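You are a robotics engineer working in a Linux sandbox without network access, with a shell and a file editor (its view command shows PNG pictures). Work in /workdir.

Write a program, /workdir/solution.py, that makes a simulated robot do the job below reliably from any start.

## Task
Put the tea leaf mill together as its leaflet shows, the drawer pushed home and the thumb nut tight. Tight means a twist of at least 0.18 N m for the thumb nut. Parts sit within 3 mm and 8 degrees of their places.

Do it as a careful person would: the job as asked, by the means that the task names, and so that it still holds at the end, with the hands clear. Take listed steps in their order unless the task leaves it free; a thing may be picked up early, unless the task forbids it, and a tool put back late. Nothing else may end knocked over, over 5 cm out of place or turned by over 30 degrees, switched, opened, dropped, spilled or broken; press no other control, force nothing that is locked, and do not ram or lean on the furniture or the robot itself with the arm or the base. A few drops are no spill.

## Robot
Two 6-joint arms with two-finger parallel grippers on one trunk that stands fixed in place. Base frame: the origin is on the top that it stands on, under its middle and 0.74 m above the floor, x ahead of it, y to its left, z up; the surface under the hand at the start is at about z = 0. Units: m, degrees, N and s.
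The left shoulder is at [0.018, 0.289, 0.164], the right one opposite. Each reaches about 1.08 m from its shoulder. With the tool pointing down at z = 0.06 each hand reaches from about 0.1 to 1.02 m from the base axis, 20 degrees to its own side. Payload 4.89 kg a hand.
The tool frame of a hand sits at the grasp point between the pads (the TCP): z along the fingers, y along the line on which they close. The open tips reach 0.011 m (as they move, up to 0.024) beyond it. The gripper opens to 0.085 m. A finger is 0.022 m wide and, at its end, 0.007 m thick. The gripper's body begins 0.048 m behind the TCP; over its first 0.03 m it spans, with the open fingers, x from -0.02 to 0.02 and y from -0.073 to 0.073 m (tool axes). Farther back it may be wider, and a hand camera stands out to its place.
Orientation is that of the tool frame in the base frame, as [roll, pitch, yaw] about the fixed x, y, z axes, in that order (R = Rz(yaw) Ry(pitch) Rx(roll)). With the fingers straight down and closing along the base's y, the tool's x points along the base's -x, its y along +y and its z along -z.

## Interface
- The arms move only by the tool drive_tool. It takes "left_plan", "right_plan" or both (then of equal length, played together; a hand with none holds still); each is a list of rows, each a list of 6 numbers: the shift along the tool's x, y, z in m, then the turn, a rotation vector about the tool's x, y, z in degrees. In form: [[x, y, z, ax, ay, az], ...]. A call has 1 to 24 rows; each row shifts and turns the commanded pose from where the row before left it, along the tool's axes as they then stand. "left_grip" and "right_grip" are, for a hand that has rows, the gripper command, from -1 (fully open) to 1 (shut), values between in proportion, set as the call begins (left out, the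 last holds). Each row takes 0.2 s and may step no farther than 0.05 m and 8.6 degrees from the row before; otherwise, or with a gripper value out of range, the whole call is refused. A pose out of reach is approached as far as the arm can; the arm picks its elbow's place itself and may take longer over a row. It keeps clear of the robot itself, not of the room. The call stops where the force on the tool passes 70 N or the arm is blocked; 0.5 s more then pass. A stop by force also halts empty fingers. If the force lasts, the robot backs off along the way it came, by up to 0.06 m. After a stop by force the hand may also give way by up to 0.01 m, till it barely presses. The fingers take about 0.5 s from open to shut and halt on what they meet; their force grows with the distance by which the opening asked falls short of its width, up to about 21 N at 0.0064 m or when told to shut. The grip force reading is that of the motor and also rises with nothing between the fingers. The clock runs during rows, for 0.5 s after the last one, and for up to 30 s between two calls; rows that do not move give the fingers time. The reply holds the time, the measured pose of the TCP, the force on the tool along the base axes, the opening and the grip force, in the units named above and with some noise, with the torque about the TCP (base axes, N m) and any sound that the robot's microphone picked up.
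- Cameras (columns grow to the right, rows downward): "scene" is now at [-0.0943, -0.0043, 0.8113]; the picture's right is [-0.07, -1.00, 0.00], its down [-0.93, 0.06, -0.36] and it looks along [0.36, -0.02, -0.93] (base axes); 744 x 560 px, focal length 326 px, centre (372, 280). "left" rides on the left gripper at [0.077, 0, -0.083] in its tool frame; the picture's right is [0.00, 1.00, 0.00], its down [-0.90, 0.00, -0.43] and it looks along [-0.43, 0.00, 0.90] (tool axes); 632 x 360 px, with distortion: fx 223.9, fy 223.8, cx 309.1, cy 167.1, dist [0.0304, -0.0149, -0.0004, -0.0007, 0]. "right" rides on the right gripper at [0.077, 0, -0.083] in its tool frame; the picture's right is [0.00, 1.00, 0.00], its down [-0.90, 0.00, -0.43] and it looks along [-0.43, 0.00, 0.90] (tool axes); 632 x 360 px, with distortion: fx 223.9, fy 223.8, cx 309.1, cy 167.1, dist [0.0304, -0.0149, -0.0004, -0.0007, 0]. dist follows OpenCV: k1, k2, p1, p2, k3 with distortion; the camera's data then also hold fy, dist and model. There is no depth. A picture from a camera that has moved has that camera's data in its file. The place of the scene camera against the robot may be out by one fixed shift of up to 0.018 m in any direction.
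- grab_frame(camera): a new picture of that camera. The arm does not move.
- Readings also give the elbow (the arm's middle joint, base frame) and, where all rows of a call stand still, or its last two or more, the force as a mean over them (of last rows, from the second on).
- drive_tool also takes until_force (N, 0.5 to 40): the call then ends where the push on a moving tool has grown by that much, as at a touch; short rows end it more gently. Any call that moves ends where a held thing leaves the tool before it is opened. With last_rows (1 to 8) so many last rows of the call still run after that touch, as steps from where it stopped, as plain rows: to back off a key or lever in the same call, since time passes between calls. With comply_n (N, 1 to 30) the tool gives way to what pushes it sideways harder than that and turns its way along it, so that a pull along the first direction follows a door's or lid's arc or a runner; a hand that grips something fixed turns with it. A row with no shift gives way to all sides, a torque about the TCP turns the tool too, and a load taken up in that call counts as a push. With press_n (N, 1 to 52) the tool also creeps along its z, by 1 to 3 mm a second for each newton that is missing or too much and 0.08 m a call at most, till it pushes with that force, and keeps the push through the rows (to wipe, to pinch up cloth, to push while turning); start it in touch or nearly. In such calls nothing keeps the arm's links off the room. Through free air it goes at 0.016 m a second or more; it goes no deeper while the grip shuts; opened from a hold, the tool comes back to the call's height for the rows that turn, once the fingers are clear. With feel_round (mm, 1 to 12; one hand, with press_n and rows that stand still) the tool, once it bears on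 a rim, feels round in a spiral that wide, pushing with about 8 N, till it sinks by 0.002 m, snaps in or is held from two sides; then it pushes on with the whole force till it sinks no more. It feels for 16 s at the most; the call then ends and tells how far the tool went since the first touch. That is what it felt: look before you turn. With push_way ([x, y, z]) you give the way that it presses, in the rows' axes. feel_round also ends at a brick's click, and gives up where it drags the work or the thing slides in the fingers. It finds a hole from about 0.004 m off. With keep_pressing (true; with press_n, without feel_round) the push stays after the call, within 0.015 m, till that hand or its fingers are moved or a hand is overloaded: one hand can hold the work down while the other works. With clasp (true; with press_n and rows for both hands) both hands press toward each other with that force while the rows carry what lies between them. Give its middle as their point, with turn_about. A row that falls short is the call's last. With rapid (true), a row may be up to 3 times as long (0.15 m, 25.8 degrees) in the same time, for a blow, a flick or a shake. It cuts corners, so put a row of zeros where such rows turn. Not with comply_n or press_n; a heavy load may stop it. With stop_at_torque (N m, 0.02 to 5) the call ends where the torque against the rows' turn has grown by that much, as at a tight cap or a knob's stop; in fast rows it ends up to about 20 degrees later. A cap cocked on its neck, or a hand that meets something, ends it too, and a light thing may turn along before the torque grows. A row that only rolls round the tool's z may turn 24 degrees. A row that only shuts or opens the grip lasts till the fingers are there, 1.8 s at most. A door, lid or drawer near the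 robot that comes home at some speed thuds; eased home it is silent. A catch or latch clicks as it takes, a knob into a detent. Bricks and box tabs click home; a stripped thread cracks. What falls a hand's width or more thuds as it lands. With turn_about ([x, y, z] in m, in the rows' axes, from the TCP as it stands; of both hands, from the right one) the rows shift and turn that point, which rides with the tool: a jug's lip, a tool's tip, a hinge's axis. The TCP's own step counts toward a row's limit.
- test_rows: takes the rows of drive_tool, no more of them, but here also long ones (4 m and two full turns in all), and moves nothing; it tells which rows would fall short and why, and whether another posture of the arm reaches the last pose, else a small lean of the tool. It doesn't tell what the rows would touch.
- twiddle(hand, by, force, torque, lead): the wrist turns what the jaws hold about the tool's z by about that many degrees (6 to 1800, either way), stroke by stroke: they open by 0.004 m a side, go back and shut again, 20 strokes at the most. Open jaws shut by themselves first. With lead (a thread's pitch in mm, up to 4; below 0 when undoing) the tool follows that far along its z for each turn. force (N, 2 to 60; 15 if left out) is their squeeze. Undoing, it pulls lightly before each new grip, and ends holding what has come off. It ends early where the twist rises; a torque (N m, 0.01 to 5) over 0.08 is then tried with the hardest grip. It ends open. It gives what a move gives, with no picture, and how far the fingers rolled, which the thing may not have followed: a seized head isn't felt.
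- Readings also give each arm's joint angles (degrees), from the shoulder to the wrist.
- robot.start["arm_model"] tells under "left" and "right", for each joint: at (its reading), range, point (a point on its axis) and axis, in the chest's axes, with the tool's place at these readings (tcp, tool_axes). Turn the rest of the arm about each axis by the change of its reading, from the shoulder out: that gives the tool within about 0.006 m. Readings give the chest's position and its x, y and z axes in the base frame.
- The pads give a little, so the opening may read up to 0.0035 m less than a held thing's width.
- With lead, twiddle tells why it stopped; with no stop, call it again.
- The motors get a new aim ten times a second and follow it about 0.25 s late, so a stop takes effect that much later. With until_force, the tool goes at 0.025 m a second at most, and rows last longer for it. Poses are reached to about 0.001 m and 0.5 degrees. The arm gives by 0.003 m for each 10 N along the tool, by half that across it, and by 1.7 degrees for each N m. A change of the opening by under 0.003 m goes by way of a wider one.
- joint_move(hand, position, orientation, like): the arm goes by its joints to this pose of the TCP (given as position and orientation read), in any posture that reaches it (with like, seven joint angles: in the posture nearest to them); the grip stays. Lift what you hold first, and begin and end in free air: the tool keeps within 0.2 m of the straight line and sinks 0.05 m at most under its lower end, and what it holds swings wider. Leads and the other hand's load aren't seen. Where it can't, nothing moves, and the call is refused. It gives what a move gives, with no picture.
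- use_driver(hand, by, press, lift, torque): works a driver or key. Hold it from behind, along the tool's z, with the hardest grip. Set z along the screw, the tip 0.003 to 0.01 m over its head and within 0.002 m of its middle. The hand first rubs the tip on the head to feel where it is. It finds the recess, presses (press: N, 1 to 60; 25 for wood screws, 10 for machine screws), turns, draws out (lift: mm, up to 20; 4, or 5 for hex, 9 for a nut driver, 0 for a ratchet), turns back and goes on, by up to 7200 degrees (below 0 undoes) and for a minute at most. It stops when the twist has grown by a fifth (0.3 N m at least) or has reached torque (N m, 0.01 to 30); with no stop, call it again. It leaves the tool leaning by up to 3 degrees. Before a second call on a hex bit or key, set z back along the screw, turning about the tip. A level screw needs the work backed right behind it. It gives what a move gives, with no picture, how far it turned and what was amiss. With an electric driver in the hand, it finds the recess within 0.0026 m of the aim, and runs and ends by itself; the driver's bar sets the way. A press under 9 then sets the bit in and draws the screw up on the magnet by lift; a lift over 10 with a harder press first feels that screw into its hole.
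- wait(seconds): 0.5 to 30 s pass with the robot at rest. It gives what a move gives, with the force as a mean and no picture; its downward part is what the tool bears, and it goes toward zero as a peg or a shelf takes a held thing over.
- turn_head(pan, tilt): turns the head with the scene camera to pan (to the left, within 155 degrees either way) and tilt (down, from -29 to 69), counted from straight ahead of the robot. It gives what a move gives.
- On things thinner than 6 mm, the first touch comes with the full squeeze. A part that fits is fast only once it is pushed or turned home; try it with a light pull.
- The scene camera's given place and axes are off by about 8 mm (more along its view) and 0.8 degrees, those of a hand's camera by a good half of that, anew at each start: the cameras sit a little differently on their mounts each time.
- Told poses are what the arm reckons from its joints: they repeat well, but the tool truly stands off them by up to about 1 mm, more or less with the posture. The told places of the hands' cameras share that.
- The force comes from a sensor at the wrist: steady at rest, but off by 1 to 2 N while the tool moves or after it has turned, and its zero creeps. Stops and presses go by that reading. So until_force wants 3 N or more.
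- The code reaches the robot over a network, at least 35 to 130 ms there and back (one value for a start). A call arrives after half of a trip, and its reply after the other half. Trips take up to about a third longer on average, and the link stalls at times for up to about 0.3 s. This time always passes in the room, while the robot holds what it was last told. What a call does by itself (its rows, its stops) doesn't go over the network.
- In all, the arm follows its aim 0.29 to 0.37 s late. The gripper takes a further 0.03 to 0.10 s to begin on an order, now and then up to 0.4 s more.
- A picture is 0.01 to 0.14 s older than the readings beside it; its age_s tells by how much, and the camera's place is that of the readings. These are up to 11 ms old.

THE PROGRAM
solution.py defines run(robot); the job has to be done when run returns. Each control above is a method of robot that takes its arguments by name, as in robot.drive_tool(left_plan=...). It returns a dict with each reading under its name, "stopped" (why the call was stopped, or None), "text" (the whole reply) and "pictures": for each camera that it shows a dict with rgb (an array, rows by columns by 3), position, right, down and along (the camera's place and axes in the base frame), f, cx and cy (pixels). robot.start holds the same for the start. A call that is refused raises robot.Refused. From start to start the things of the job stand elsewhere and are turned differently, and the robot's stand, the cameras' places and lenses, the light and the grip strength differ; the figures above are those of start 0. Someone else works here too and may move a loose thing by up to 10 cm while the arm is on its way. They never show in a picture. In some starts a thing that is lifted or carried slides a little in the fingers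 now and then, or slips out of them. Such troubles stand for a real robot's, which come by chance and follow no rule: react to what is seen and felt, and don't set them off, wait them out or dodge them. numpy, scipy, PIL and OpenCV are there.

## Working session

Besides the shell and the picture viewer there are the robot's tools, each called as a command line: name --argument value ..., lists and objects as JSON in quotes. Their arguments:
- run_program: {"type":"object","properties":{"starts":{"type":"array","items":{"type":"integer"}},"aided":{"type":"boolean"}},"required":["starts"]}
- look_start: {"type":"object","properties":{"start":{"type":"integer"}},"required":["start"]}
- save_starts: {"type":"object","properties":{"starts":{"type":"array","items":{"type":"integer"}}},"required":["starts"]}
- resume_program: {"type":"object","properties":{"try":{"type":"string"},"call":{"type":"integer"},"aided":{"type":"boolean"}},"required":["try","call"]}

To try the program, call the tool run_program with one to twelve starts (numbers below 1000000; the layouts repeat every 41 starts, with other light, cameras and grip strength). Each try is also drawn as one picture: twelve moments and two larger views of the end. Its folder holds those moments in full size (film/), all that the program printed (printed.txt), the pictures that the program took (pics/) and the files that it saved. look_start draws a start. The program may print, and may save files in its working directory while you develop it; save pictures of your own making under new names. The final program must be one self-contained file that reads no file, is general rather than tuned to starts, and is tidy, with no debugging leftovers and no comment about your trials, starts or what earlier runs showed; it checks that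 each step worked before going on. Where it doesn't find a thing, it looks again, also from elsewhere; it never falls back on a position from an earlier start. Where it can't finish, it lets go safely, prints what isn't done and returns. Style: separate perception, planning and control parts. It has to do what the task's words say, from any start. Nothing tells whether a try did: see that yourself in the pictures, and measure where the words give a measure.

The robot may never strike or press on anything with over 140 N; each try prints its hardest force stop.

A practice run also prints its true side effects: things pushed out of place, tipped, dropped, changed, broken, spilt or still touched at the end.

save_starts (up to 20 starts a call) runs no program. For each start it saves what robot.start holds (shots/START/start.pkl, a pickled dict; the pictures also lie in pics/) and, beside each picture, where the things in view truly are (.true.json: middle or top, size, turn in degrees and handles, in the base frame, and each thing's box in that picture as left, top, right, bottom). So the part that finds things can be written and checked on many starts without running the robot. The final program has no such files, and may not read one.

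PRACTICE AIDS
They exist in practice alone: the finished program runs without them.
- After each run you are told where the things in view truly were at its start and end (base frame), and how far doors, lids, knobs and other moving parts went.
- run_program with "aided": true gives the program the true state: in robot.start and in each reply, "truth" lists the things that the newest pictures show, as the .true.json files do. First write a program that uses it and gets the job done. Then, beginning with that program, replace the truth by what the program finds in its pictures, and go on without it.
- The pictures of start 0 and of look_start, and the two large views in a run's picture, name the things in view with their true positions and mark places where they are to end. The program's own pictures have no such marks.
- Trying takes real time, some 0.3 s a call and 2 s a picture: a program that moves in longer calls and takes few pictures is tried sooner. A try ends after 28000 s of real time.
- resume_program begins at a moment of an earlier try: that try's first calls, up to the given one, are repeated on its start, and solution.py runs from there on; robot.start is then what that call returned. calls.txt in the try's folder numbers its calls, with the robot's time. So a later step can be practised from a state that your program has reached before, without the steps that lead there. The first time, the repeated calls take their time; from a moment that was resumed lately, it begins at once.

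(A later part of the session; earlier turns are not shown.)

```bash
cd /workdir && ls -la . src dev runs && cat src/a_geometry.py
```

```text
.:
total 4004
drwxr-xr-x  8 agent agent    4096 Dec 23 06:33 .
drwxr-xr-x 22 root  root     4096 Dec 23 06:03 ..
drwxr-xr-x  2 agent agent    4096 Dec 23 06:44 dev
-rw-r--r--  1 agent agent  708934 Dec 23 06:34 m.png
-rw-r--r--  1 agent agent 1266190 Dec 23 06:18 m2.png
-rw-r--r--  1 agent agent 2052316 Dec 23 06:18 m3.png
drwxr-xr-x  2 agent agent    4096 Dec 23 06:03 pics
drwxr-xr-x  8 agent agent    4096 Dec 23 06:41 runs
drwxr-xr-x 42 agent agent    4096 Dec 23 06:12 shots
-rw-r--r--  1 agent agent   24305 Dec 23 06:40 solution.py
drwxr-xr-x  2 agent agent    4096 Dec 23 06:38 src
drwxr-xr-x  3 agent agent    4096 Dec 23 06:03 start0
-rw-r--r--  1 agent agent     788 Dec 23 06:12 tab.py

dev:
total 108
drwxr-xr-x 2 agent agent  4096 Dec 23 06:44 .
drwxr-xr-x 8 agent agent  4096 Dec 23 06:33 ..
-rw-r--r-- 1 agent agent   304 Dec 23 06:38 build.py
-rw-r--r-- 1 agent agent   497 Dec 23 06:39 edges.json
-rw-r--r-- 1 agent agent   631 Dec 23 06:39 edges.py
-rw-r--r-- 1 agent agent  2059 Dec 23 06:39 feas.py
-rw-r--r-- 1 agent agent  4927 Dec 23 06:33 fit0.py
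-rw-r--r-- 1 agent agent  1299 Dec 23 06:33 fit_mill.py
-rw-r--r-- 1 agent agent  2137 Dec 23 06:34 fit_parts.py
-rw-r--r-- 1 agent agent   784 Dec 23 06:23 geo.py
-rw-r--r-- 1 agent agent   732 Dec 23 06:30 kin0.py
-rw-r--r-- 1 agent agent   653 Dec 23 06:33 mill_fit.pkl
-rw-r--r-- 1 agent agent   362 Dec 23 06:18 mont.py
-rw-r--r-- 1 agent agent  2151 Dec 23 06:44 probe_an.py
-rw-r--r-- 1 agent agent   877 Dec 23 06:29 rect.py
-rw-r--r-- 1 agent agent 22662 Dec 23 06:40 sol.py
-rw-r--r-- 1 agent agent   884 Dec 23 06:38 t_kin.py
-rw-r--r-- 1 agent agent   909 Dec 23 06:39 truth.py
-rw-r--r-- 1 agent agent  2887 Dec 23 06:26 x2.py
-rw-r--r-- 1 agent agent  1805 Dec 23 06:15 x_common.py
-rw-r--r-- 1 agent agent  1641 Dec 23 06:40 x_probe.py

runs:
total 32
drwxr-xr-x 8 agent agent 4096 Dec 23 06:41 .
drwxr-xr-x 8 agent agent 4096 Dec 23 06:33 ..
drwxr-xr-x 3 agent agent 4096 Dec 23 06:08 002_start1
drwxr-xr-x 4 agent agent 4096 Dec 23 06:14 004_start0
drwxr-xr-x 4 agent agent 4096 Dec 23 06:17 005_start0
drwxr-xr-x 4 agent agent 4096 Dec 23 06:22 006_start0
drwxr-xr-x 4 agent agent 4096 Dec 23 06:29 007_start0
drwxr-xr-x 4 agent agent 4096 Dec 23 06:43 008_start2

src:
total 40
drwxr-xr-x 2 agent agent  4096 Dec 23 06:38 .
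drwxr-xr-x 8 agent agent  4096 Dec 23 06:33 ..
-rw-r--r-- 1 agent agent  4423 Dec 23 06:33 a_geometry.py
-rw-r--r-- 1 agent agent  4438 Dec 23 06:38 b_parts.py
-rw-r--r-- 1 agent agent 13801 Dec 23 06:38 d_planning.py
import itertools
from dataclasses import dataclass, field

import cv2
import numpy as np
from scipy.spatial.transform import Rotation

# =============================================================================
# Geometry: frames and shapes
# =============================================================================

UP = np.array([0.0, 0.0, 1.0])


def unit(v):
    return v / np.maximum(np.linalg.norm(v, axis=-1, keepdims=True), 1e-12)


def wrap(degrees):
    return (degrees + 180.0) % 360.0 - 180.0


def heading(degrees):
    """The level unit vector at this azimuth."""
    a = np.radians(degrees)
    return np.stack([np.cos(a), np.sin(a), np.zeros_like(a)], axis=-1)


def azimuth(v):
    return np.degrees(np.arctan2(v[..., 1], v[..., 0]))


class Frame:
    """A rigid transform: a position and axes (the columns of R)."""

    def __init__(self, p=(0.0, 0.0, 0.0), R=None):
        self.p = np.array(p, float)
        self.R = np.eye(3) if R is None else np.array(R, float)

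    @staticmethod
    def upright(x, y, z=0.0, yaw=0.0):
        return Frame((x, y, z), Rotation.from_euler("z", yaw, degrees=True).as_matrix())

    @staticmethod
    def twist(v):
        """From a shift (m) and a rotation vector (rad)."""
        return Frame(v[:3], cv2.Rodrigues(np.array(v[3:], float))[0])

    def __mul__(self, other):
        return Frame(self.p + self.R @ other.p, self.R @ other.R)

    def __call__(self, points):
        return np.asarray(points) @ self.R.T + self.p

    def local(self, points):
        return (np.asarray(points) - self.p) @ self.R

    def inverse(self):
        return Frame(-self.p @ self.R, self.R.T)

    @property
    def yaw(self):
        return float(azimuth(self.R[:, 0]))

    @property
    def lean(self):
        return float(np.degrees(np.arccos(np.clip(self.R[2, 2], -1.0, 1.0))))


class Shape:
    """A closed triangle mesh with a material on each face."""

    CREASE = np.cos(np.radians(35.0))

    def __init__(self, vertices, faces, materials):
        self.vertices = np.array(vertices, float)
        self.faces = np.array(faces, int)
        self.materials = np.array(materials)
        a, b, c = self.vertices[self.faces].transpose(1, 0, 2)
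        cross = np.cross(b - a, c - a)
        self.areas = np.linalg.norm(cross, axis=1) / 2
        self.normals = unit(cross)
        owner = {(f[i], f[(i + 1) % 3]): n for n, f in enumerate(self.faces.tolist()) for i in range(3)}
        edges = np.array([(i, j, n, owner[j, i]) for (i, j), n in owner.items() if i < j])
        bend = np.sum(self.normals[edges[:, 2]] * self.normals[edges[:, 3]], axis=1)
        edges, bend = edges[bend < 0.99999], bend[bend < 0.99999]
        self.edge_ends, self.edge_faces = edges[:, :2], edges[:, 2:]
        self.creased = bend < self.CREASE

    def __add__(self, other):
        return Shape(np.vstack([self.vertices, other.vertices]),
                     np.vstack([self.faces, other.faces + len(self.vertices)]),
                     np.concatenate([self.materials, other.materials]))

    def at(self, frame):
        return Shape(frame(self.vertices), self.faces, self.materials)


def sweep(loops, material, hollow):
    """Joins loops of equal length: up the outside, then (if hollow) down the inside."""
    loops = np.array(loops, float)
    count, n = loops.shape[:2]
    faces = []
    for k in range(count if hollow else count - 1):
        low, high = k * n, (k + 1) % count * n
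        for i in range(n):
            j = (i + 1) % n
            faces += [(low + i, low + j, high + j), (low + i, high + j, high + i)]
    if not hollow:
        top = (count - 1) * n
        for i in range(1, n - 1):
            faces += [(0, i + 1, i), (top, top + i, top + i + 1)]
    return Shape(loops.reshape(-1, 3) / 1000, faces, [material] * len(faces))


def lathe(material, profile, hollow=True, sides=32):
    """A body of revolution from (radius, height) pairs in mm."""
    rim = heading(np.arange(sides) * 360.0 / sides)
    return sweep([rim * r + UP * z for r, z in profile], material, hollow)


def rectangle(x0, x1, y0, y1, z):
    return [(x0, y0, z), (x1, y0, z), (x1, y1, z), (x0, y1, z)]


def block(material, x0, x1, y0, y1, z0, z1):
    """A box with these bounds in mm."""
    return sweep([rectangle(x0, x1, y0, y1, z0), rectangle(x0, x1, y0, y1, z1)], material, False)


def square(half, z):
    return rectangle(-half, half, -half, half, z)
```

```bash
cd /workdir && cat src/b_parts.py && cat src/d_planning.py
```

```text
# =============================================================================
# The things of the job (lengths of shapes in mm, all others in m)
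# =============================================================================


@dataclass(frozen=True, eq=False)
class Part:
    """A loose part. Its frame lies in its foot, z up as it is fitted."""

    name: str
    shape: Shape
    seat: tuple  # its place in the mill's frame
    width: float  # between the fingers
    grip: tuple  # where the finger tips go, in its frame
    grip_yaws: tuple = ()  # of the tool against the part; none for a round part

    @property
    def round(self):
        return not self.grip_yaws

    @property
    def height(self):
        return float(self.shape.vertices[:, 2].max())

    @property
    def middle(self):
        return (self.shape.vertices.min(axis=0) + self.shape.vertices.max(axis=0)) / 2

    @property
    def radius(self):
        return float(np.linalg.norm((self.shape.vertices - self.middle)[:, :2], axis=1).max())


FACING_FRONT = Rotation.from_euler("x", 90, degrees=True).as_matrix()

# The drawer's slot opens toward the mill's -y; the crank is to point along its +x.
MILL = (
    block("iron", -65.5, 65.5, -65.5, 65.5, 0, 11.5)
    + block("walnut", -52.6, -29.1, -52.6, 52.6, 11.5, 50.8)
    + block("walnut", 29.1, 52.6, -52.6, 52.6, 11.5, 50.8)
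    + block("walnut", -29.1, 29.1, 30, 52.5, 11.5, 50.8)
    + block("walnut", -55.1, 55.1, -55.1, 55.1, 50.8, 75)
    + lathe("brass", [(32.9, 75), (32.9, 81.4), (25.5, 81.4), (25.5, 75)], sides=48)
    + lathe("steel", [(5.1, 75), (5.1, 148)], hollow=False, sides=16)
    + block("steel", -3.7, 3.7, -3.7, 3.7, 148, 158)
    + lathe("steel", [(2.8, 158), (2.8, 170)], hollow=False, sides=16)
)
SPINDLE_TIP = 0.170

DRAWER = Part(
    "powder drawer",
    sweep([rectangle(-28, 28, -40, 40, 0), rectangle(-28, 28, -40, 40, 34),
           rectangle(-24, 24, -36, 36, 34), rectangle(-24, 24, -36, 36, 4)], "beech", False)
    + lathe("brass", [(3.5, 40), (3.5, 49), (7, 51), (7, 61)], False, 16).at(Frame((0, 0, 0.017), FACING_FRONT)),
    seat=(0, -0.012, 0.012), width=0.056, grip=(0, -0.027, 0.008), grip_yaws=(90,))
CONE = Part(
    "burr cone",
    lathe("ceramic", [(16, 0), (16, 9), (10, 26), (5.5, 26), (5.5, 0)]),
    seat=(0, 0, 0.075), width=0.032, grip=(0, 0, 0.002))
RING = Part(
    "burr ring",
    lathe("iron", [(24, 0), (24, 20), (19.5, 20), (19.5, 0)]),
    seat=(0, 0, 0.075), width=0.048, grip=(0, 0, 0.008))
HOPPER = Part(
    "copper hopper",
    lathe("copper", [(27, 0), (27, 19), (29, 46), (29, 50), (27, 50), (25.5, 19), (25.5, 0)]),
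    seat=(0, 0, 0.081), width=0.058, grip=(0, 0, 0.025))
LID = Part(
    "hopper lid",
    lathe("iron", [(24, 0), (24, 5.5), (29, 5.5), (29, 9.5), (11, 12), (11, 22.8), (5.3, 22.8), (5.3, 0)]),
    seat=(0, 0, 0.1255), width=0.022, grip=(0, 0, 0.014))
CRANK = Part(
    "mill crank",
    sweep([square(10, 0), square(10, 10.6), square(4.1, 10.6), square(4.1, 0)], "steel", True)
    + block("steel", 10, 76, -5.9, 5.9, 1, 5.3)
    + lathe("walnut", [(7.6, 6.2), (10.5, 15.5), (10.5, 30), (7.5, 35)], False, 16).at(Frame((0.072, 0, 0))),
    seat=(0, 0, 0.148), width=0.020, grip=(0, 0, 0.002), grip_yaws=(0, 180))
NUT = Part(
    "thumb nut",
    lathe("brass", [(7, 0), (7, 4), (13.4, 4), (13.4, 15), (2.9, 15), (2.9, 0)]),
    seat=(0, 0, 0.158), width=0.027, grip=(0, 0, 0.005))

STEPS = (DRAWER, CONE, RING, HOPPER, LID, CRANK, NUT)  # in the leaflet's order

# The leaflet leans back from its foot line: x points behind it, y along the line.
LEAFLET_HALF_WIDTH, LEAFLET_TOP, LEAFLET_LEAN, LEAFLET_DEPTH = 0.21, 0.265, 0.134, 0.193

FULL_OPENING = 0.085


def tip_reach(opening):
    """How far the finger tips reach beyond the TCP."""
    return float(np.interp(opening, [0.0, 0.018, 0.030, 0.042, 0.055, 0.068, 0.085],
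                           [0.0240, 0.0242, 0.0235, 0.0222, 0.0200, 0.0166, 0.0109]))


@dataclass
class World:
    """What is known of the room. Places are frames in the robot's base frame."""

    wall: float = 0.52  # y of the wall along the table's left edge
    table: tuple = (-0.05, 0.70, -0.50, 0.50)  # x from, x to, y from, y to
    leaflet: Frame = None
    mill: Frame = None
    loose: dict = field(default_factory=dict)  # part: its place on the table
    fitted: list = field(default_factory=list)

    def seat(self, part):
        return self.mill * Frame(part.seat)


# =============================================================================
# Planning
#
# A hand's state is [x, y, z, yaw, tilt]: the TCP, and the tool turned from
# straight down. The camera is on the side opposite to the yaw, and a positive
# tilt lowers it. The yaw is not wrapped, so it tells how the wrist is wound.
# =============================================================================


def tool_axes(states):
    """The tool's axes, as columns, for an array of states."""
    ahead, side = heading(states[..., 3]), heading(states[..., 3] + 90)
    tilt = np.radians(states[..., 4:5])
    return np.stack([-ahead * np.cos(tilt) - UP * np.sin(tilt), side,
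                     ahead * np.sin(tilt) - UP * np.cos(tilt)], axis=-1)


def tool_frame(state):
    return Frame(state[:3], tool_axes(np.asarray(state, float)))


def shifted(state, shift):
    return np.asarray(state, float) + np.r_[shift, 0.0, 0.0]


def between(a, b, step=0.012, turn=4.0):
    """States on the straight way from a to b, both included."""
    count = max(np.linalg.norm(b[:3] - a[:3]) / step, np.linalg.norm(b[3:] - a[3:]) / turn)
    return np.linspace(a, b, int(np.ceil(count)) + 1)


def segment_distance(points, a, b):
    along = np.sum((points - a) * (b - a), axis=-1, keepdims=True) / np.sum((b - a) ** 2, axis=-1, keepdims=True)
    return np.linalg.norm(points - a - np.clip(along, 0, 1) * (b - a), axis=-1)


def box_distance(points, low, high):
    out = np.maximum(np.asarray(low) - points, points - np.asarray(high))
    return np.linalg.norm(np.maximum(out, 0), axis=-1) + np.minimum(out.max(axis=-1), 0)


def leaflet_distance(points):
    x, y, z = np.moveaxis(points, -1, 0)
    front = unit(np.array([-LEAFLET_TOP, LEAFLET_LEAN]))
    back = unit(np.array([LEAFLET_TOP, LEAFLET_DEPTH - LEAFLET_LEAN]))
    profile = np.max([front[0] * x + front[1] * z, back[0] * (x - LEAFLET_DEPTH) + back[1] * z,
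                      z - LEAFLET_TOP], axis=0)
    beside = np.abs(y) - LEAFLET_HALF_WIDTH
    return np.hypot(np.maximum(profile, 0), np.maximum(beside, 0)) + np.minimum(np.maximum(profile, beside), 0)


def part_distance(part, points):
    """From points in a part's frame to its bounding cylinder or box."""
    if part.round:
        rim = np.hypot(points[..., 0], points[..., 1])
        return box_distance(np.stack([rim, points[..., 2]], axis=-1), (-1, 0), (part.radius, part.height))
    return box_distance(points, part.shape.vertices.min(axis=0), part.shape.vertices.max(axis=0))


def hand_balls(opening):
    """Balls [x, y, z, radius] that cover the fingers, the gripper and its camera, in the tool frame."""
    tip, half = tip_reach(opening), opening / 2
    balls = [(0, 0, z, 0.041) for z in (-0.105, -0.14, -0.175, -0.21)]
    balls += [(-0.038, 0, -0.1, 0.022), (0.055, 0, -0.105, 0.02), (0.084, 0, -0.097, 0.028)]
    for s in (-1, 1):
        balls += [(x, s * (half + 0.0035), tip - z, 0.005) for x in (-0.007, 0.007) for z in (0.005, 0.014)]
        balls += [(0, s * (half + 0.006), tip - 0.028, 0.013), (0, s * (half + 0.008), tip - 0.048, 0.018),
                  (0, s * (0.04 + 0.18 * opening), -0.062, 0.02), (0, s * 0.02, -0.07, 0.022)]
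    return np.array(balls)


def load_balls(part, in_tool):
    """Balls that cover a held part, in the tool frame."""
    low, high = part.shape.vertices.min(axis=0), part.shape.vertices.max(axis=0)
    if part.round:
        radius = min(part.radius, part.height / 2)
        ring = heading(np.arange(0, 360, 45)) * (part.radius - radius) + part.middle
        return np.c_[in_tool(ring), np.full(len(ring), radius * 1.15)]
    radius = (high - low).min() / 2
    grid = itertools.product(*(np.linspace(a + radius, b - radius, int(np.ceil((b - a) / radius / 1.5 - 0.3)))
                               for a, b in zip(low, high)))
    centres = in_tool(list(grid))
    return np.c_[centres, np.full(len(centres), radius * 1.15)]


class Linkage:
    """One arm's links, in the elbow-up posture that it starts in."""

    def __init__(self, model, chest):
        self.base, shoulder, _, elbow, wrist, knuckle, _ = np.array(model["point"]) + chest
        tcp, pointing = np.array(model["tcp"]) + chest, np.array(model["tool_axes"])[2]
        inward = unit(shoulder - self.base)
        self.side = np.sign(self.base[1])
        self.upper_offset, self.fore_offset, self.tool_offset = (np.array([shoulder, elbow, knuckle]) - self.base) @ inward
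        self.upper = np.linalg.norm(np.cross(elbow - shoulder, inward))
        self.fore = np.linalg.norm(wrist - elbow)
        self.tool = (tcp - knuckle) @ pointing
        self.link = np.linalg.norm(tcp - self.tool * pointing - knuckle)
        self.limits = np.delete(model["range"], 2, axis=0)

    def solve(self, states):
        """The joints' slack (degrees; below 0 out of reach) and the links, as (end, end, radius) by name."""
        axes = tool_axes(states)
        pointing = axes[..., 2]
        corner = states[:, :3] - self.tool * pointing
        out = corner - self.base
        span = np.maximum(np.hypot(out[:, 0], out[:, 1]), 1e-6)
        swing = azimuth(out) + self.side * np.degrees(np.arcsin(np.minimum(self.tool_offset / span, 1)))
        ahead, inward = heading(swing), heading(swing - 90 * self.side)
        link = unit(np.cross(inward, pointing)) * self.side
        knuckle = corner - self.link * link
        reach, rise = np.sum((knuckle - self.base) * ahead, axis=1), knuckle[:, 2] - self.base[2]
        far = np.hypot(reach, rise)
        bend = np.arccos(np.clip((far**2 - self.upper**2 - self.fore**2) / (2 * self.upper * self.fore), -1, 1))
        lean = np.arctan2(reach, rise) - np.arctan2(self.fore * np.sin(bend), self.upper + self.fore * np.cos(bend))
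        nod = lean + bend + np.arctan2(link[:, 2], np.sum(link * ahead, axis=1))
        splay = np.degrees(np.arccos(np.clip(np.sum(inward * pointing, axis=1), -1, 1)))
        roll = np.degrees(np.arctan2(np.sum(link * axes[..., 1], axis=1), np.sum(link * -axes[..., 0], axis=1)))
        roll = states[:, 3] - swing + wrap(-roll - states[:, 3] + swing)
        joints = np.c_[-self.side * swing, np.degrees(np.c_[lean, bend, nod]), splay, self.side * roll]
        slack = np.minimum(joints - self.limits[:, 0], self.limits[:, 1] - joints).min(axis=1)
        slack = np.min([slack, np.degrees(bend) - 8, 58 - np.abs(splay - 90),
                        (span - self.tool_offset - 0.025) * 1000], axis=0)
        shoulder = self.base + self.upper_offset * inward
        elbow = shoulder + self.upper * (ahead * np.sin(lean)[:, None] + UP * np.cos(lean)[:, None])
        step = (self.upper_offset - self.fore_offset) * inward
        wrist = knuckle - (self.tool_offset - self.fore_offset) * inward
        base = np.broadcast_to(self.base, shoulder.shape)
        links = {"base": (base * (1, 1, 0), base + 0.02 * UP, 0.063),
                 "shoulder": (base + 0.038 * inward, shoulder + 0.02 * inward, 0.06),
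                 "upper arm": (shoulder, elbow, 0.051),
                 "elbow": (elbow + 0.01 * inward, elbow - step + 0.012 * inward, 0.057),
                 "forearm": (elbow - step, wrist, 0.04),
                 "wrist": (wrist - 0.02 * inward, knuckle, 0.041),
                 "knuckle": (knuckle - 0.01 * link, corner + 0.01 * link, 0.041),
                 "hand": (corner - 0.02 * pointing, corner + 0.13 * pointing, 0.041)}
        return slack, links

    def unwound(self, state):
        """The same pose, with the yaw at which the wrist is within half a turn of its middle."""
        state = np.array(state, float)
        out = state[:3] - self.tool * tool_axes(state)[:, 2] - self.base
        lead = np.degrees(np.arcsin(min(self.tool_offset / max(np.hypot(*out[:2]), 1e-6), 1)))
        swing = azimuth(out) + self.side * lead
        state[3] = swing + wrap(state[3] - swing)
        return state


MAST = [(np.array(a), np.array(b), radius) for a, b, radius in (
    ((0.0, 0, 0.0), (0.0, 0, 0.06), 0.062),
    ((0.035, 0, 0.11), (-0.09, 0, 0.11), 0.045),
    ((-0.03, 0, 0.1), (-0.03, 0, 0.75), 0.03),
    ((-0.07, -0.05, 0.82), (-0.07, 0.05, 0.82), 0.08))]


class Space:
    """The room for one hand's moves, with the other arm standing still.

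    Gaps are what is left beyond the margins, so any gap of 0 or more will do.
    """

    ROBOT_MARGIN = 0.012
    WALL_MARGIN = 0.012
    CRUISE_MARGIN = 0.02
    CLOSE_MARGIN = 0.003
    CRUISE_FLOOR = 0.06  # over all loose parts, wherever they are

    def __init__(self, world, linkage, balls, other_linkage, other_state):
        self.world, self.linkage, self.balls = world, linkage, balls
        self.others = list(MAST)
        if other_state is not None:
            links = other_linkage.solve(other_state[None])[1]
            self.others += [(a[0], b[0], radius) for a, b, radius in links.values()]
            hand = tool_frame(other_state)
            self.others += [(*hand([(0, -0.04, -0.05), (0, 0.04, -0.05)]), 0.04),
                            (*hand([(0, -0.04, -0.01), (0, 0.04, -0.01)]), 0.025),
                            (*hand([(0, 0, -0.1), (0.084, 0, -0.097)]), 0.03)]

    def gaps(self, states, close=False, touching=()):
        """The gap at each state; close work may go low, and among the things it is touching."""
        states = np.atleast_2d(states)
        slack, links = self.linkage.solve(states)
        hand = states[:, None, :3] + np.einsum("nij,bj->nbi", tool_axes(states), self.balls[:, :3])
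        points, radii = [hand], [self.balls[:, 3]]
        for name, count in (("hand", 2), ("knuckle", 4), ("wrist", 4), ("forearm", 10),
                            ("elbow", 4), ("upper arm", 10), ("shoulder", 4)):
            a, b, radius = links[name]
            points.append(np.linspace(a, b, count, axis=1))
            radii.append(np.full(count, radius))
        points, radii = np.concatenate(points, axis=1), np.concatenate(radii)
        held, outer = len(self.balls), len(self.balls) + 6

        def least(distances, margin, count=None):
            return (distances - radii[:count]).min(axis=1) - margin

        gaps = [(slack - 3) / 300, least(self.world.wall - points[..., 1], self.WALL_MARGIN)]
        gaps += [least(segment_distance(points, a, b) - radius, self.ROBOT_MARGIN) for a, b, radius in self.others]
        for name, count in (("base", outer), ("shoulder", outer), ("upper arm", outer), ("forearm", held - 0)):
            a, b, radius = links[name]
            distances = segment_distance(points[:, :count], a[:, None], b[:, None]) - radius
            gaps.append(least(distances, self.ROBOT_MARGIN, count))
        margin = self.CLOSE_MARGIN if close else self.CRUISE_MARGIN
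        if self.world.leaflet is not None:
            gaps.append(least(leaflet_distance(self.world.leaflet.local(points)), margin + 0.007))
        if self.world.mill is not None and MILL not in touching:
            gaps.append(least(self._mill_distance(self.world.mill.local(points)), margin))
        if close:
            gaps.append(least(hand[:, :7, 2], 0.008, 7))
            gaps += [least(part_distance(part, place.local(hand)), margin, held)
                     for part, place in self.world.loose.items() if part not in touching]
        else:
            gaps.append(least(hand[..., 2], self.CRUISE_FLOOR, held))
        return np.min(gaps, axis=0)

    def _mill_distance(self, points):
        distances = [box_distance(points, (-0.066, -0.066, 0), (0.066, 0.066, 0.012)),
                     box_distance(points, (-0.056, -0.056, 0), (0.056, 0.056, 0.081)),
                     segment_distance(points, UP * 0.08, UP * (SPINDLE_TIP - 0.004)) - 0.005]
        distances += [part_distance(part, points - part.seat) for part in self.world.fitted]
        return np.min(distances, axis=0)

    def route(self, start, goal, tries=250):
        """The corners of a clear way from start to goal, or None."""
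        bar = min(0.0, self.gaps([start, goal]).min()) - 0.001

        def clear(a, b):
            return self.gaps(between(a, b)).min() >= bar

        def length(a, b):
            return max(np.linalg.norm(b[:3] - a[:3]), np.linalg.norm(b[3:] - a[3:]) / 300)

        if clear(start, goal):
            return [goal]
        for height in (max(start[2], goal[2]), 0.25, 0.29, 0.35):
            way = [start, *(np.r_[s[:2], max(s[2], height), s[3:]] for s in (start, goal)), goal]
            if all(clear(a, b) for a, b in zip(way, way[1:])):
                return self._shorten(way, clear)
        random = np.random.default_rng(0)
        trees = ([[start]], [[goal]])
        for attempt in range(tries):
            near = (start, goal)[attempt % 2] + random.normal(0, (0.08, 0.08, 0.05, 25, 8), (12, 5))
            far = random.uniform((0.1, -0.5, 0.12, min(start[3], goal[3]) - 40, 0),
                                 (0.55, 0.5, 0.42, max(start[3], goal[3]) + 40, 0), (12, 5))
            samples = near if attempt % 3 else far
            for sample in samples[self.gaps(samples) >= bar][:1]:
                joined = []
                for tree in trees:
                    nearest = sorted(tree, key=lambda way: length(way[-1], sample))[:3]
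                    way = next((way for way in nearest if clear(way[-1], sample)), None)
                    if way is not None:
                        tree.append(way + [sample])
                        joined.append(way)
                if len(joined) == 2:
                    return self._shorten(joined[0] + [sample] + joined[1][::-1], clear)
        return None

    @staticmethod
    def _shorten(way, clear):
        corners, at = [], 0
        while at < len(way) - 1:
            at = next((k for k in range(len(way) - 1, at + 1, -1) if clear(way[at], way[k])), at + 1)
            corners.append(way[at])
        return corners
```

```bash
cd /workdir && cat dev/fit0.py dev/truth.py dev/x2.py dev/build.py dev/mont.py
```

```text
import sys,pickle; sys.path.insert(0,'src'); sys.path.insert(0,'dev')
from a_geometry import *
from mont import mont
from scipy.optimize import least_squares
def load(p): return pickle.load(open(p,'rb'))
class View:
    def __init__(s,pic):
        s.rgb=pic['rgb']; u,_,v=np.linalg.svd(np.column_stack([pic['right'],pic['down'],pic['along']]))
        s.told=Frame(pic['position'],u@v); s.frame=s.told
        s.f=np.array([pic['f'],pic.get('fy',pic['f'])]); s.c=np.array([pic['cx'],pic['cy']]); s.d=np.array(pic.get('dist',np.zeros(5)),float)
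        s.tone=np.sqrt(s.rgb.astype(np.float32)+8)
    def pix(s,q):
        xy=q[:,:2]/np.maximum(q[:,2:],1e-3); x,y=xy.T; r2=np.minimum(x*x+y*y,4); k1,k2,p1,p2,k3=s.d
        g=1+r2*(k1+r2*(k2+r2*k3))
        return np.c_[x*g+2*p1*x*y+p2*(r2+2*x*x),y*g+p1*(r2+2*y*y)+2*p2*x*y]*s.f+s.c
    def project(s,P): return s.pix(s.frame.local(P))
def hidden(q,tri):
    a,b,c=tri.transpose(1,0,2); n=np.cross(b-a,c-a); off=np.sum(n*a,1); k=off<0; a,b,c,n,off=a[k],b[k],c[k],n[k],off[k]
    d=unit(q); ins=(d@np.cross(a,b).T<=0)&(d@np.cross(b,c).T<=0)&(d@np.cross(c,a).T<=0)
    t=off/np.minimum(d@n.T,-1e-15)
    return (ins&(t>0)&(t<np.linalg.norm(q,axis=1)[:,None]-0.0008)).any(1)
def outline(v,shape,pose,step=2.5):
    T=v.frame.inverse()*pose; V=T(shape.vertices); front=np.sum((shape.normals@T.R.T)*V[shape.faces[:,0]],1)<0
    f=front[shape.edge_faces]; k=(f[:,0]!=f[:,1])|(f.all(1)&shape.creased); E=shape.edge_ends[k]
    L=np.linalg.norm(v.pix(V[E[:,0]])-v.pix(V[E[:,1]]),axis=1); n=np.clip(np.round(L/step),1,60).astype(int)
    idx=np.repeat(np.arange(len(E)),n); t=np.concatenate([(np.arange(m)+.5)/m for m in n])[:,None]; E=E[idx]
    q=V[E[:,0]]*(1-t)+V[E[:,1]]*t; uv=v.pix(q); tg=unit(v.pix(q+1e-4*unit(V[E[:,1]]-V[E[:,0]]))-uv)
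    h,w=v.rgb.shape[:2]
    ok=~hidden(q,V[shape.faces])&(uv[:,0]>5)&(uv[:,0]<w-5)&(uv[:,1]>5)&(uv[:,1]<h-5)&(q[:,2]>0.02)
    ok&=~((uv[:,1]>205)&(np.abs(uv[:,0]-305)>75))&(uv[:,1]<340)
    return E[ok],t[ok],uv[ok],tg[ok]
def search(v,uv,tg,rng):
    nm=np.c_[-tg[:,1],tg[:,0]]; s=np.arange(-rng-1,rng+1.01,0.25)
    prof=0
    for a in(-1,0,1):
        P=(uv[:,None]+a*tg[:,None]+s[None,:,None]*nm[:,None]).astype(np.float32)
        prof=prof+cv2.remap(v.tone,P[...,0],P[...,1],cv2.INTER_CUBIC)/3
    g=np.linalg.norm(prof[:,6:]-prof[:,:-6],axis=2); s=s[3:-3]
    pk=(g[:,1:-1]>=g[:,2:])&(g[:,1:-1]>g[:,:-2]); sc=np.where(pk,np.minimum(g[:,1:-1],2)*np.exp(-.5*(s[1:-1]/(rng*.7))**2),0)
    i=sc.argmax(1)+1; r=np.arange(len(i)); a,b,c=g[r,i-1],g[r,i],g[r,i+1]
    off=s[i]+0.25*0.5*(a-c)/np.minimum(a-2*b+c,-1e-6).clip(None,-1e-6)
    st=np.where(sc.max(1)>0,b,0)
    return uv+nm*np.where(st>0,off,0)[:,None],nm,st
def draw(v,uv,k=3,pad=15,st=None,box=None):
    x0,y0=np.maximum(uv.min(0)-pad,0).astype(int); x1,y1=(uv.max(0)+pad).astype(int)
    im=cv2.resize((255*(v.rgb[y0:y1,x0:x1,::-1]/255.)**.7).astype(np.uint8),None,fx=k,fy=k,interpolation=cv2.INTER_CUBIC)
    for i,p in enumerate((uv-[x0,y0]+.5)*k-.5): cv2.circle(im,tuple(int(round(x)) for x in p),1,(0,255,0) if st is None or st[i]>0.4 else (0,0,255),-1)
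    return im
def bundle(items,dims,free,delta,freecam=True,ranges=(8,5,3,2,1.5,1.5)):
    """items: list of (view, builder, posekey); dims: dict holding dims and poses"""
    for rng in ranges:
        obs=[]
        for v,build,pk in items:
            v.frame=v.told*Frame.twist(delta); sh=build(dims); pose=Frame.upright(dims[pk+'x']/1e3,dims[pk+'y']/1e3,dims.get(pk+'z',0)/1e3,dims[pk+'a'])
            E,t,uv,tg=outline(v,sh,pose); tp,nm,st=search(v,uv,tg,rng); k=st>0.4
            obs.append((E[k],t[k],tp[k],nm[k],np.sqrt(np.minimum(st[k],1.5))))
        def res(x):
            d=dict(dims); d.update(zip(free,x[6:])); D=Frame.twist(x[:6]/1e3); out=[]; cache={}
            for (v,build,pk),(E,t,tp,nm,w) in zip(items,obs):
                if build not in cache: cache[build]=build(d).vertices
                V=Frame.upright(d[pk+'x']/1e3,d[pk+'y']/1e3,d.get(pk+'z',0)/1e3,d[pk+'a'])(cache[build])
                out.append(w*np.sum((v.pix((v.told*D).local(V[E[:,0]]*(1-t)+V[E[:,1]]*t))-tp)*nm,1))
            return np.concatenate(out+[(x-x0)*np.r_[[0.05 if freecam else 1e3]*6,[0.3]*len(free)]])
        x0=np.r_[delta*1e3,[dims[k] for k in free]]
        r=least_squares(res,x0,loss='cauchy',f_scale=max(0.3,rng/5),diff_step=None,max_nfev=12)
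        delta=r.x[:6]/1e3; dims.update(zip(free,r.x[6:]))
    print('delta mm,mrad',np.round(delta*1e3,2),'rms',np.sqrt(np.median(r.fun**2)),len(r.fun)); print({k:round(float(dims[k]),2) for k in free})
    return delta
def show(items,dims,delta,cols=3,k=2):
    ims=[]
    for v,build,pk in items:
        v.frame=v.told*Frame.twist(delta); pose=Frame.upright(dims[pk+'x']/1e3,dims[pk+'y']/1e3,dims.get(pk+'z',0)/1e3,dims[pk+'a'])
        E,t,uv,tg=outline(v,build(dims),pose,step=3); st=search(v,uv,tg,1.5)[2]; ims.append(draw(v,uv,k,st=st))
    mont(ims,cols)
from sol import *
import pickle,json
def load(p): return pickle.load(open(p,'rb'))
BYNAME={p.name:p for p in STEPS}
def true_place(th):
    c=np.array(th['centre']); n=th['name']
    F=Frame.upright(c[0],c[1],th['foot_top_z'][0],th['yaw'])
    if n=='leaflet': return Frame.upright(c[0],c[1],0,th['yaw']+90)*Frame((-0.0965,0,0))
    if n=='powder drawer': return F*Frame((0,0.0105,0))
    if n=='mill crank': return F*Frame((-0.0365,0,0))
    return F
def true_world(things):
    w=World()
    for th in things:
        if th['name']=='leaflet': w.leaflet=true_place(th)
        elif th['name']=='leaf mill base': w.mill=true_place(th)
        else: w.loose[BYNAME[th['name']]]=true_place(th)
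    return w
def shot_things(s):
    T={}
    for c in('scene','left','right'):
        for th in json.load(open(f'/workdir/shots/{s}/pics/000_{c}.true.json'))['things']: T[th['name']]=th
    return list(T.values())
import numpy as np, cv2, pickle, time
from scipy.spatial.transform import Rotation as Rot
def Rof(o): return Rot.from_euler('xyz',o,degrees=True).as_matrix()
def Rz(a): return Rot.from_euler('z',a,degrees=True).as_matrix()
def down(yaw,tilt=0):
    return Rz(yaw)@Rot.from_euler('y',-tilt,degrees=True).as_matrix()@np.diag([-1.,1,-1])
CAM=np.array([0.077,0,-0.083]); ALONG=np.array([-0.43,0,0.903])
Z=[0.]*6
def lookpose(P,yaw,tilt,d):
    R=down(yaw,tilt)
    return np.array(P)-R@(ALONG*d+CAM),R
class X:
    def __init__(s,robot):
        s.r=robot; s.last=robot.start; s.cmd={h:s.pose(h) for h in('left','right')}
    def pose(s,h): return np.array(s.last[h+'_position']),Rof(s.last[h+'_orientation'])
    def sync(s,h): s.cmd[h]=s.pose(h)
    def rows(s,h,poses,step,rstep):
        rows=[]; p0,R0=s.cmd[h]
        for p,R in poses:
            rv=Rot.from_matrix(R0.T@R).as_rotvec(degrees=True)
            rs=22 if np.hypot(rv[0],rv[1])<1e-3 and np.linalg.norm(p-p0)<1e-6 else rstep
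            n=max(1,int(np.ceil(max(np.linalg.norm(p-p0)/step,np.linalg.norm(rv)/rs))))
            for i in range(n):
                Ri=R0@Rot.from_rotvec(rv*i/n,degrees=True).as_matrix()
                rows.append([float(v) for v in list(Ri.T@(p-p0)/n)+list(rv/n)])
            p0,R0=p,R
        s.cmd[h]=(p0,R0)
        return rows
    def go(s,h,p,R=None,step=0.048,rstep=8.5,grip=None,fine=0,quiet=False,**kw):
        p=np.array(p,float)
        if R is None: R=s.cmd[h][1]
        rows=s.rows(h,[(p+[0,0,fine],R),(p,R)],step,rstep)
        for i in range(0,len(rows),24):
            a={h+'_plan':rows[i:i+24]}
            if grip is not None: a[h+'_grip']=grip
            s.last=s.r.drive_tool(**a,**kw)
            if s.last['stopped']: print('STOP',s.last['stopped'][:110]); s.sync(h); break
        q,Q=s.pose(h)
        if not quiet: print('go',h,np.round(p,4),'err',np.round((q-p)*1000,1),np.round(Rot.from_matrix(Q@R.T).as_rotvec(degrees=True),1),s.last[h+'_force'],s.last[h+'_opening'],s.last['t'])
        return s.last
    def d(s,h,rows,grip=None,**k):
        if grip is not None: k[h+'_grip']=grip
        s.last=s.r.drive_tool(**{h+'_plan':rows},**k); s.sync(h); s.brief(h); return s.last
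    def brief(s,h):
        r=s.last
        print('  t',r['t'],r[h+'_position'],r[h+'_orientation'],r[h+'_force'],r[h+'_moment'],r[h+'_opening'],r[h+'_gripper_force'],(r['stopped'] or '')[:200],{k:v for k,v in r.items() if not k.startswith(('left_','right_','chest','head','left joints','right joints')) and k not in('t','text','stopped','truth','pictures')} or '')
    def truth(s,name):
        return [t for t in s.last['truth'] if t['name']==name][0]
    def shot(s,c,name):
        r=s.r.grab_frame(camera=c)
        pickle.dump(dict(pic=dict(r['pictures'][c]),last={k:v for k,v in s.last.items() if k!='pictures'},truth=r.get('truth')),open(name+'.pkl','wb'))
        return r
import sys,glob
parts=sorted(glob.glob('/workdir/src/[a-z]_*.py'))
src=''.join(open(p).read() for p in parts)
open('/workdir/dev/sol.py','w').write(src)
if len(sys.argv)>1:
    extra=''.join('\n\n'+open(a).read() for a in sys.argv[1:] if a!='final')
    open('/workdir/solution.py','w').write(src+extra)
import cv2,numpy as np,sys
def mont(ims,cols,out='/workdir/m.png'):
    h=max(i.shape[0] for i in ims); w=max(i.shape[1] for i in ims)
    ims=[cv2.copyMakeBorder(i,0,h-i.shape[0],0,w-i.shape[1],0) for i in ims]
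    while len(ims)%cols: ims.append(np.zeros_like(ims[0]))
    cv2.imwrite(out,np.vstack([np.hstack(ims[i:i+cols]) for i in range(0,len(ims),cols)]))
```

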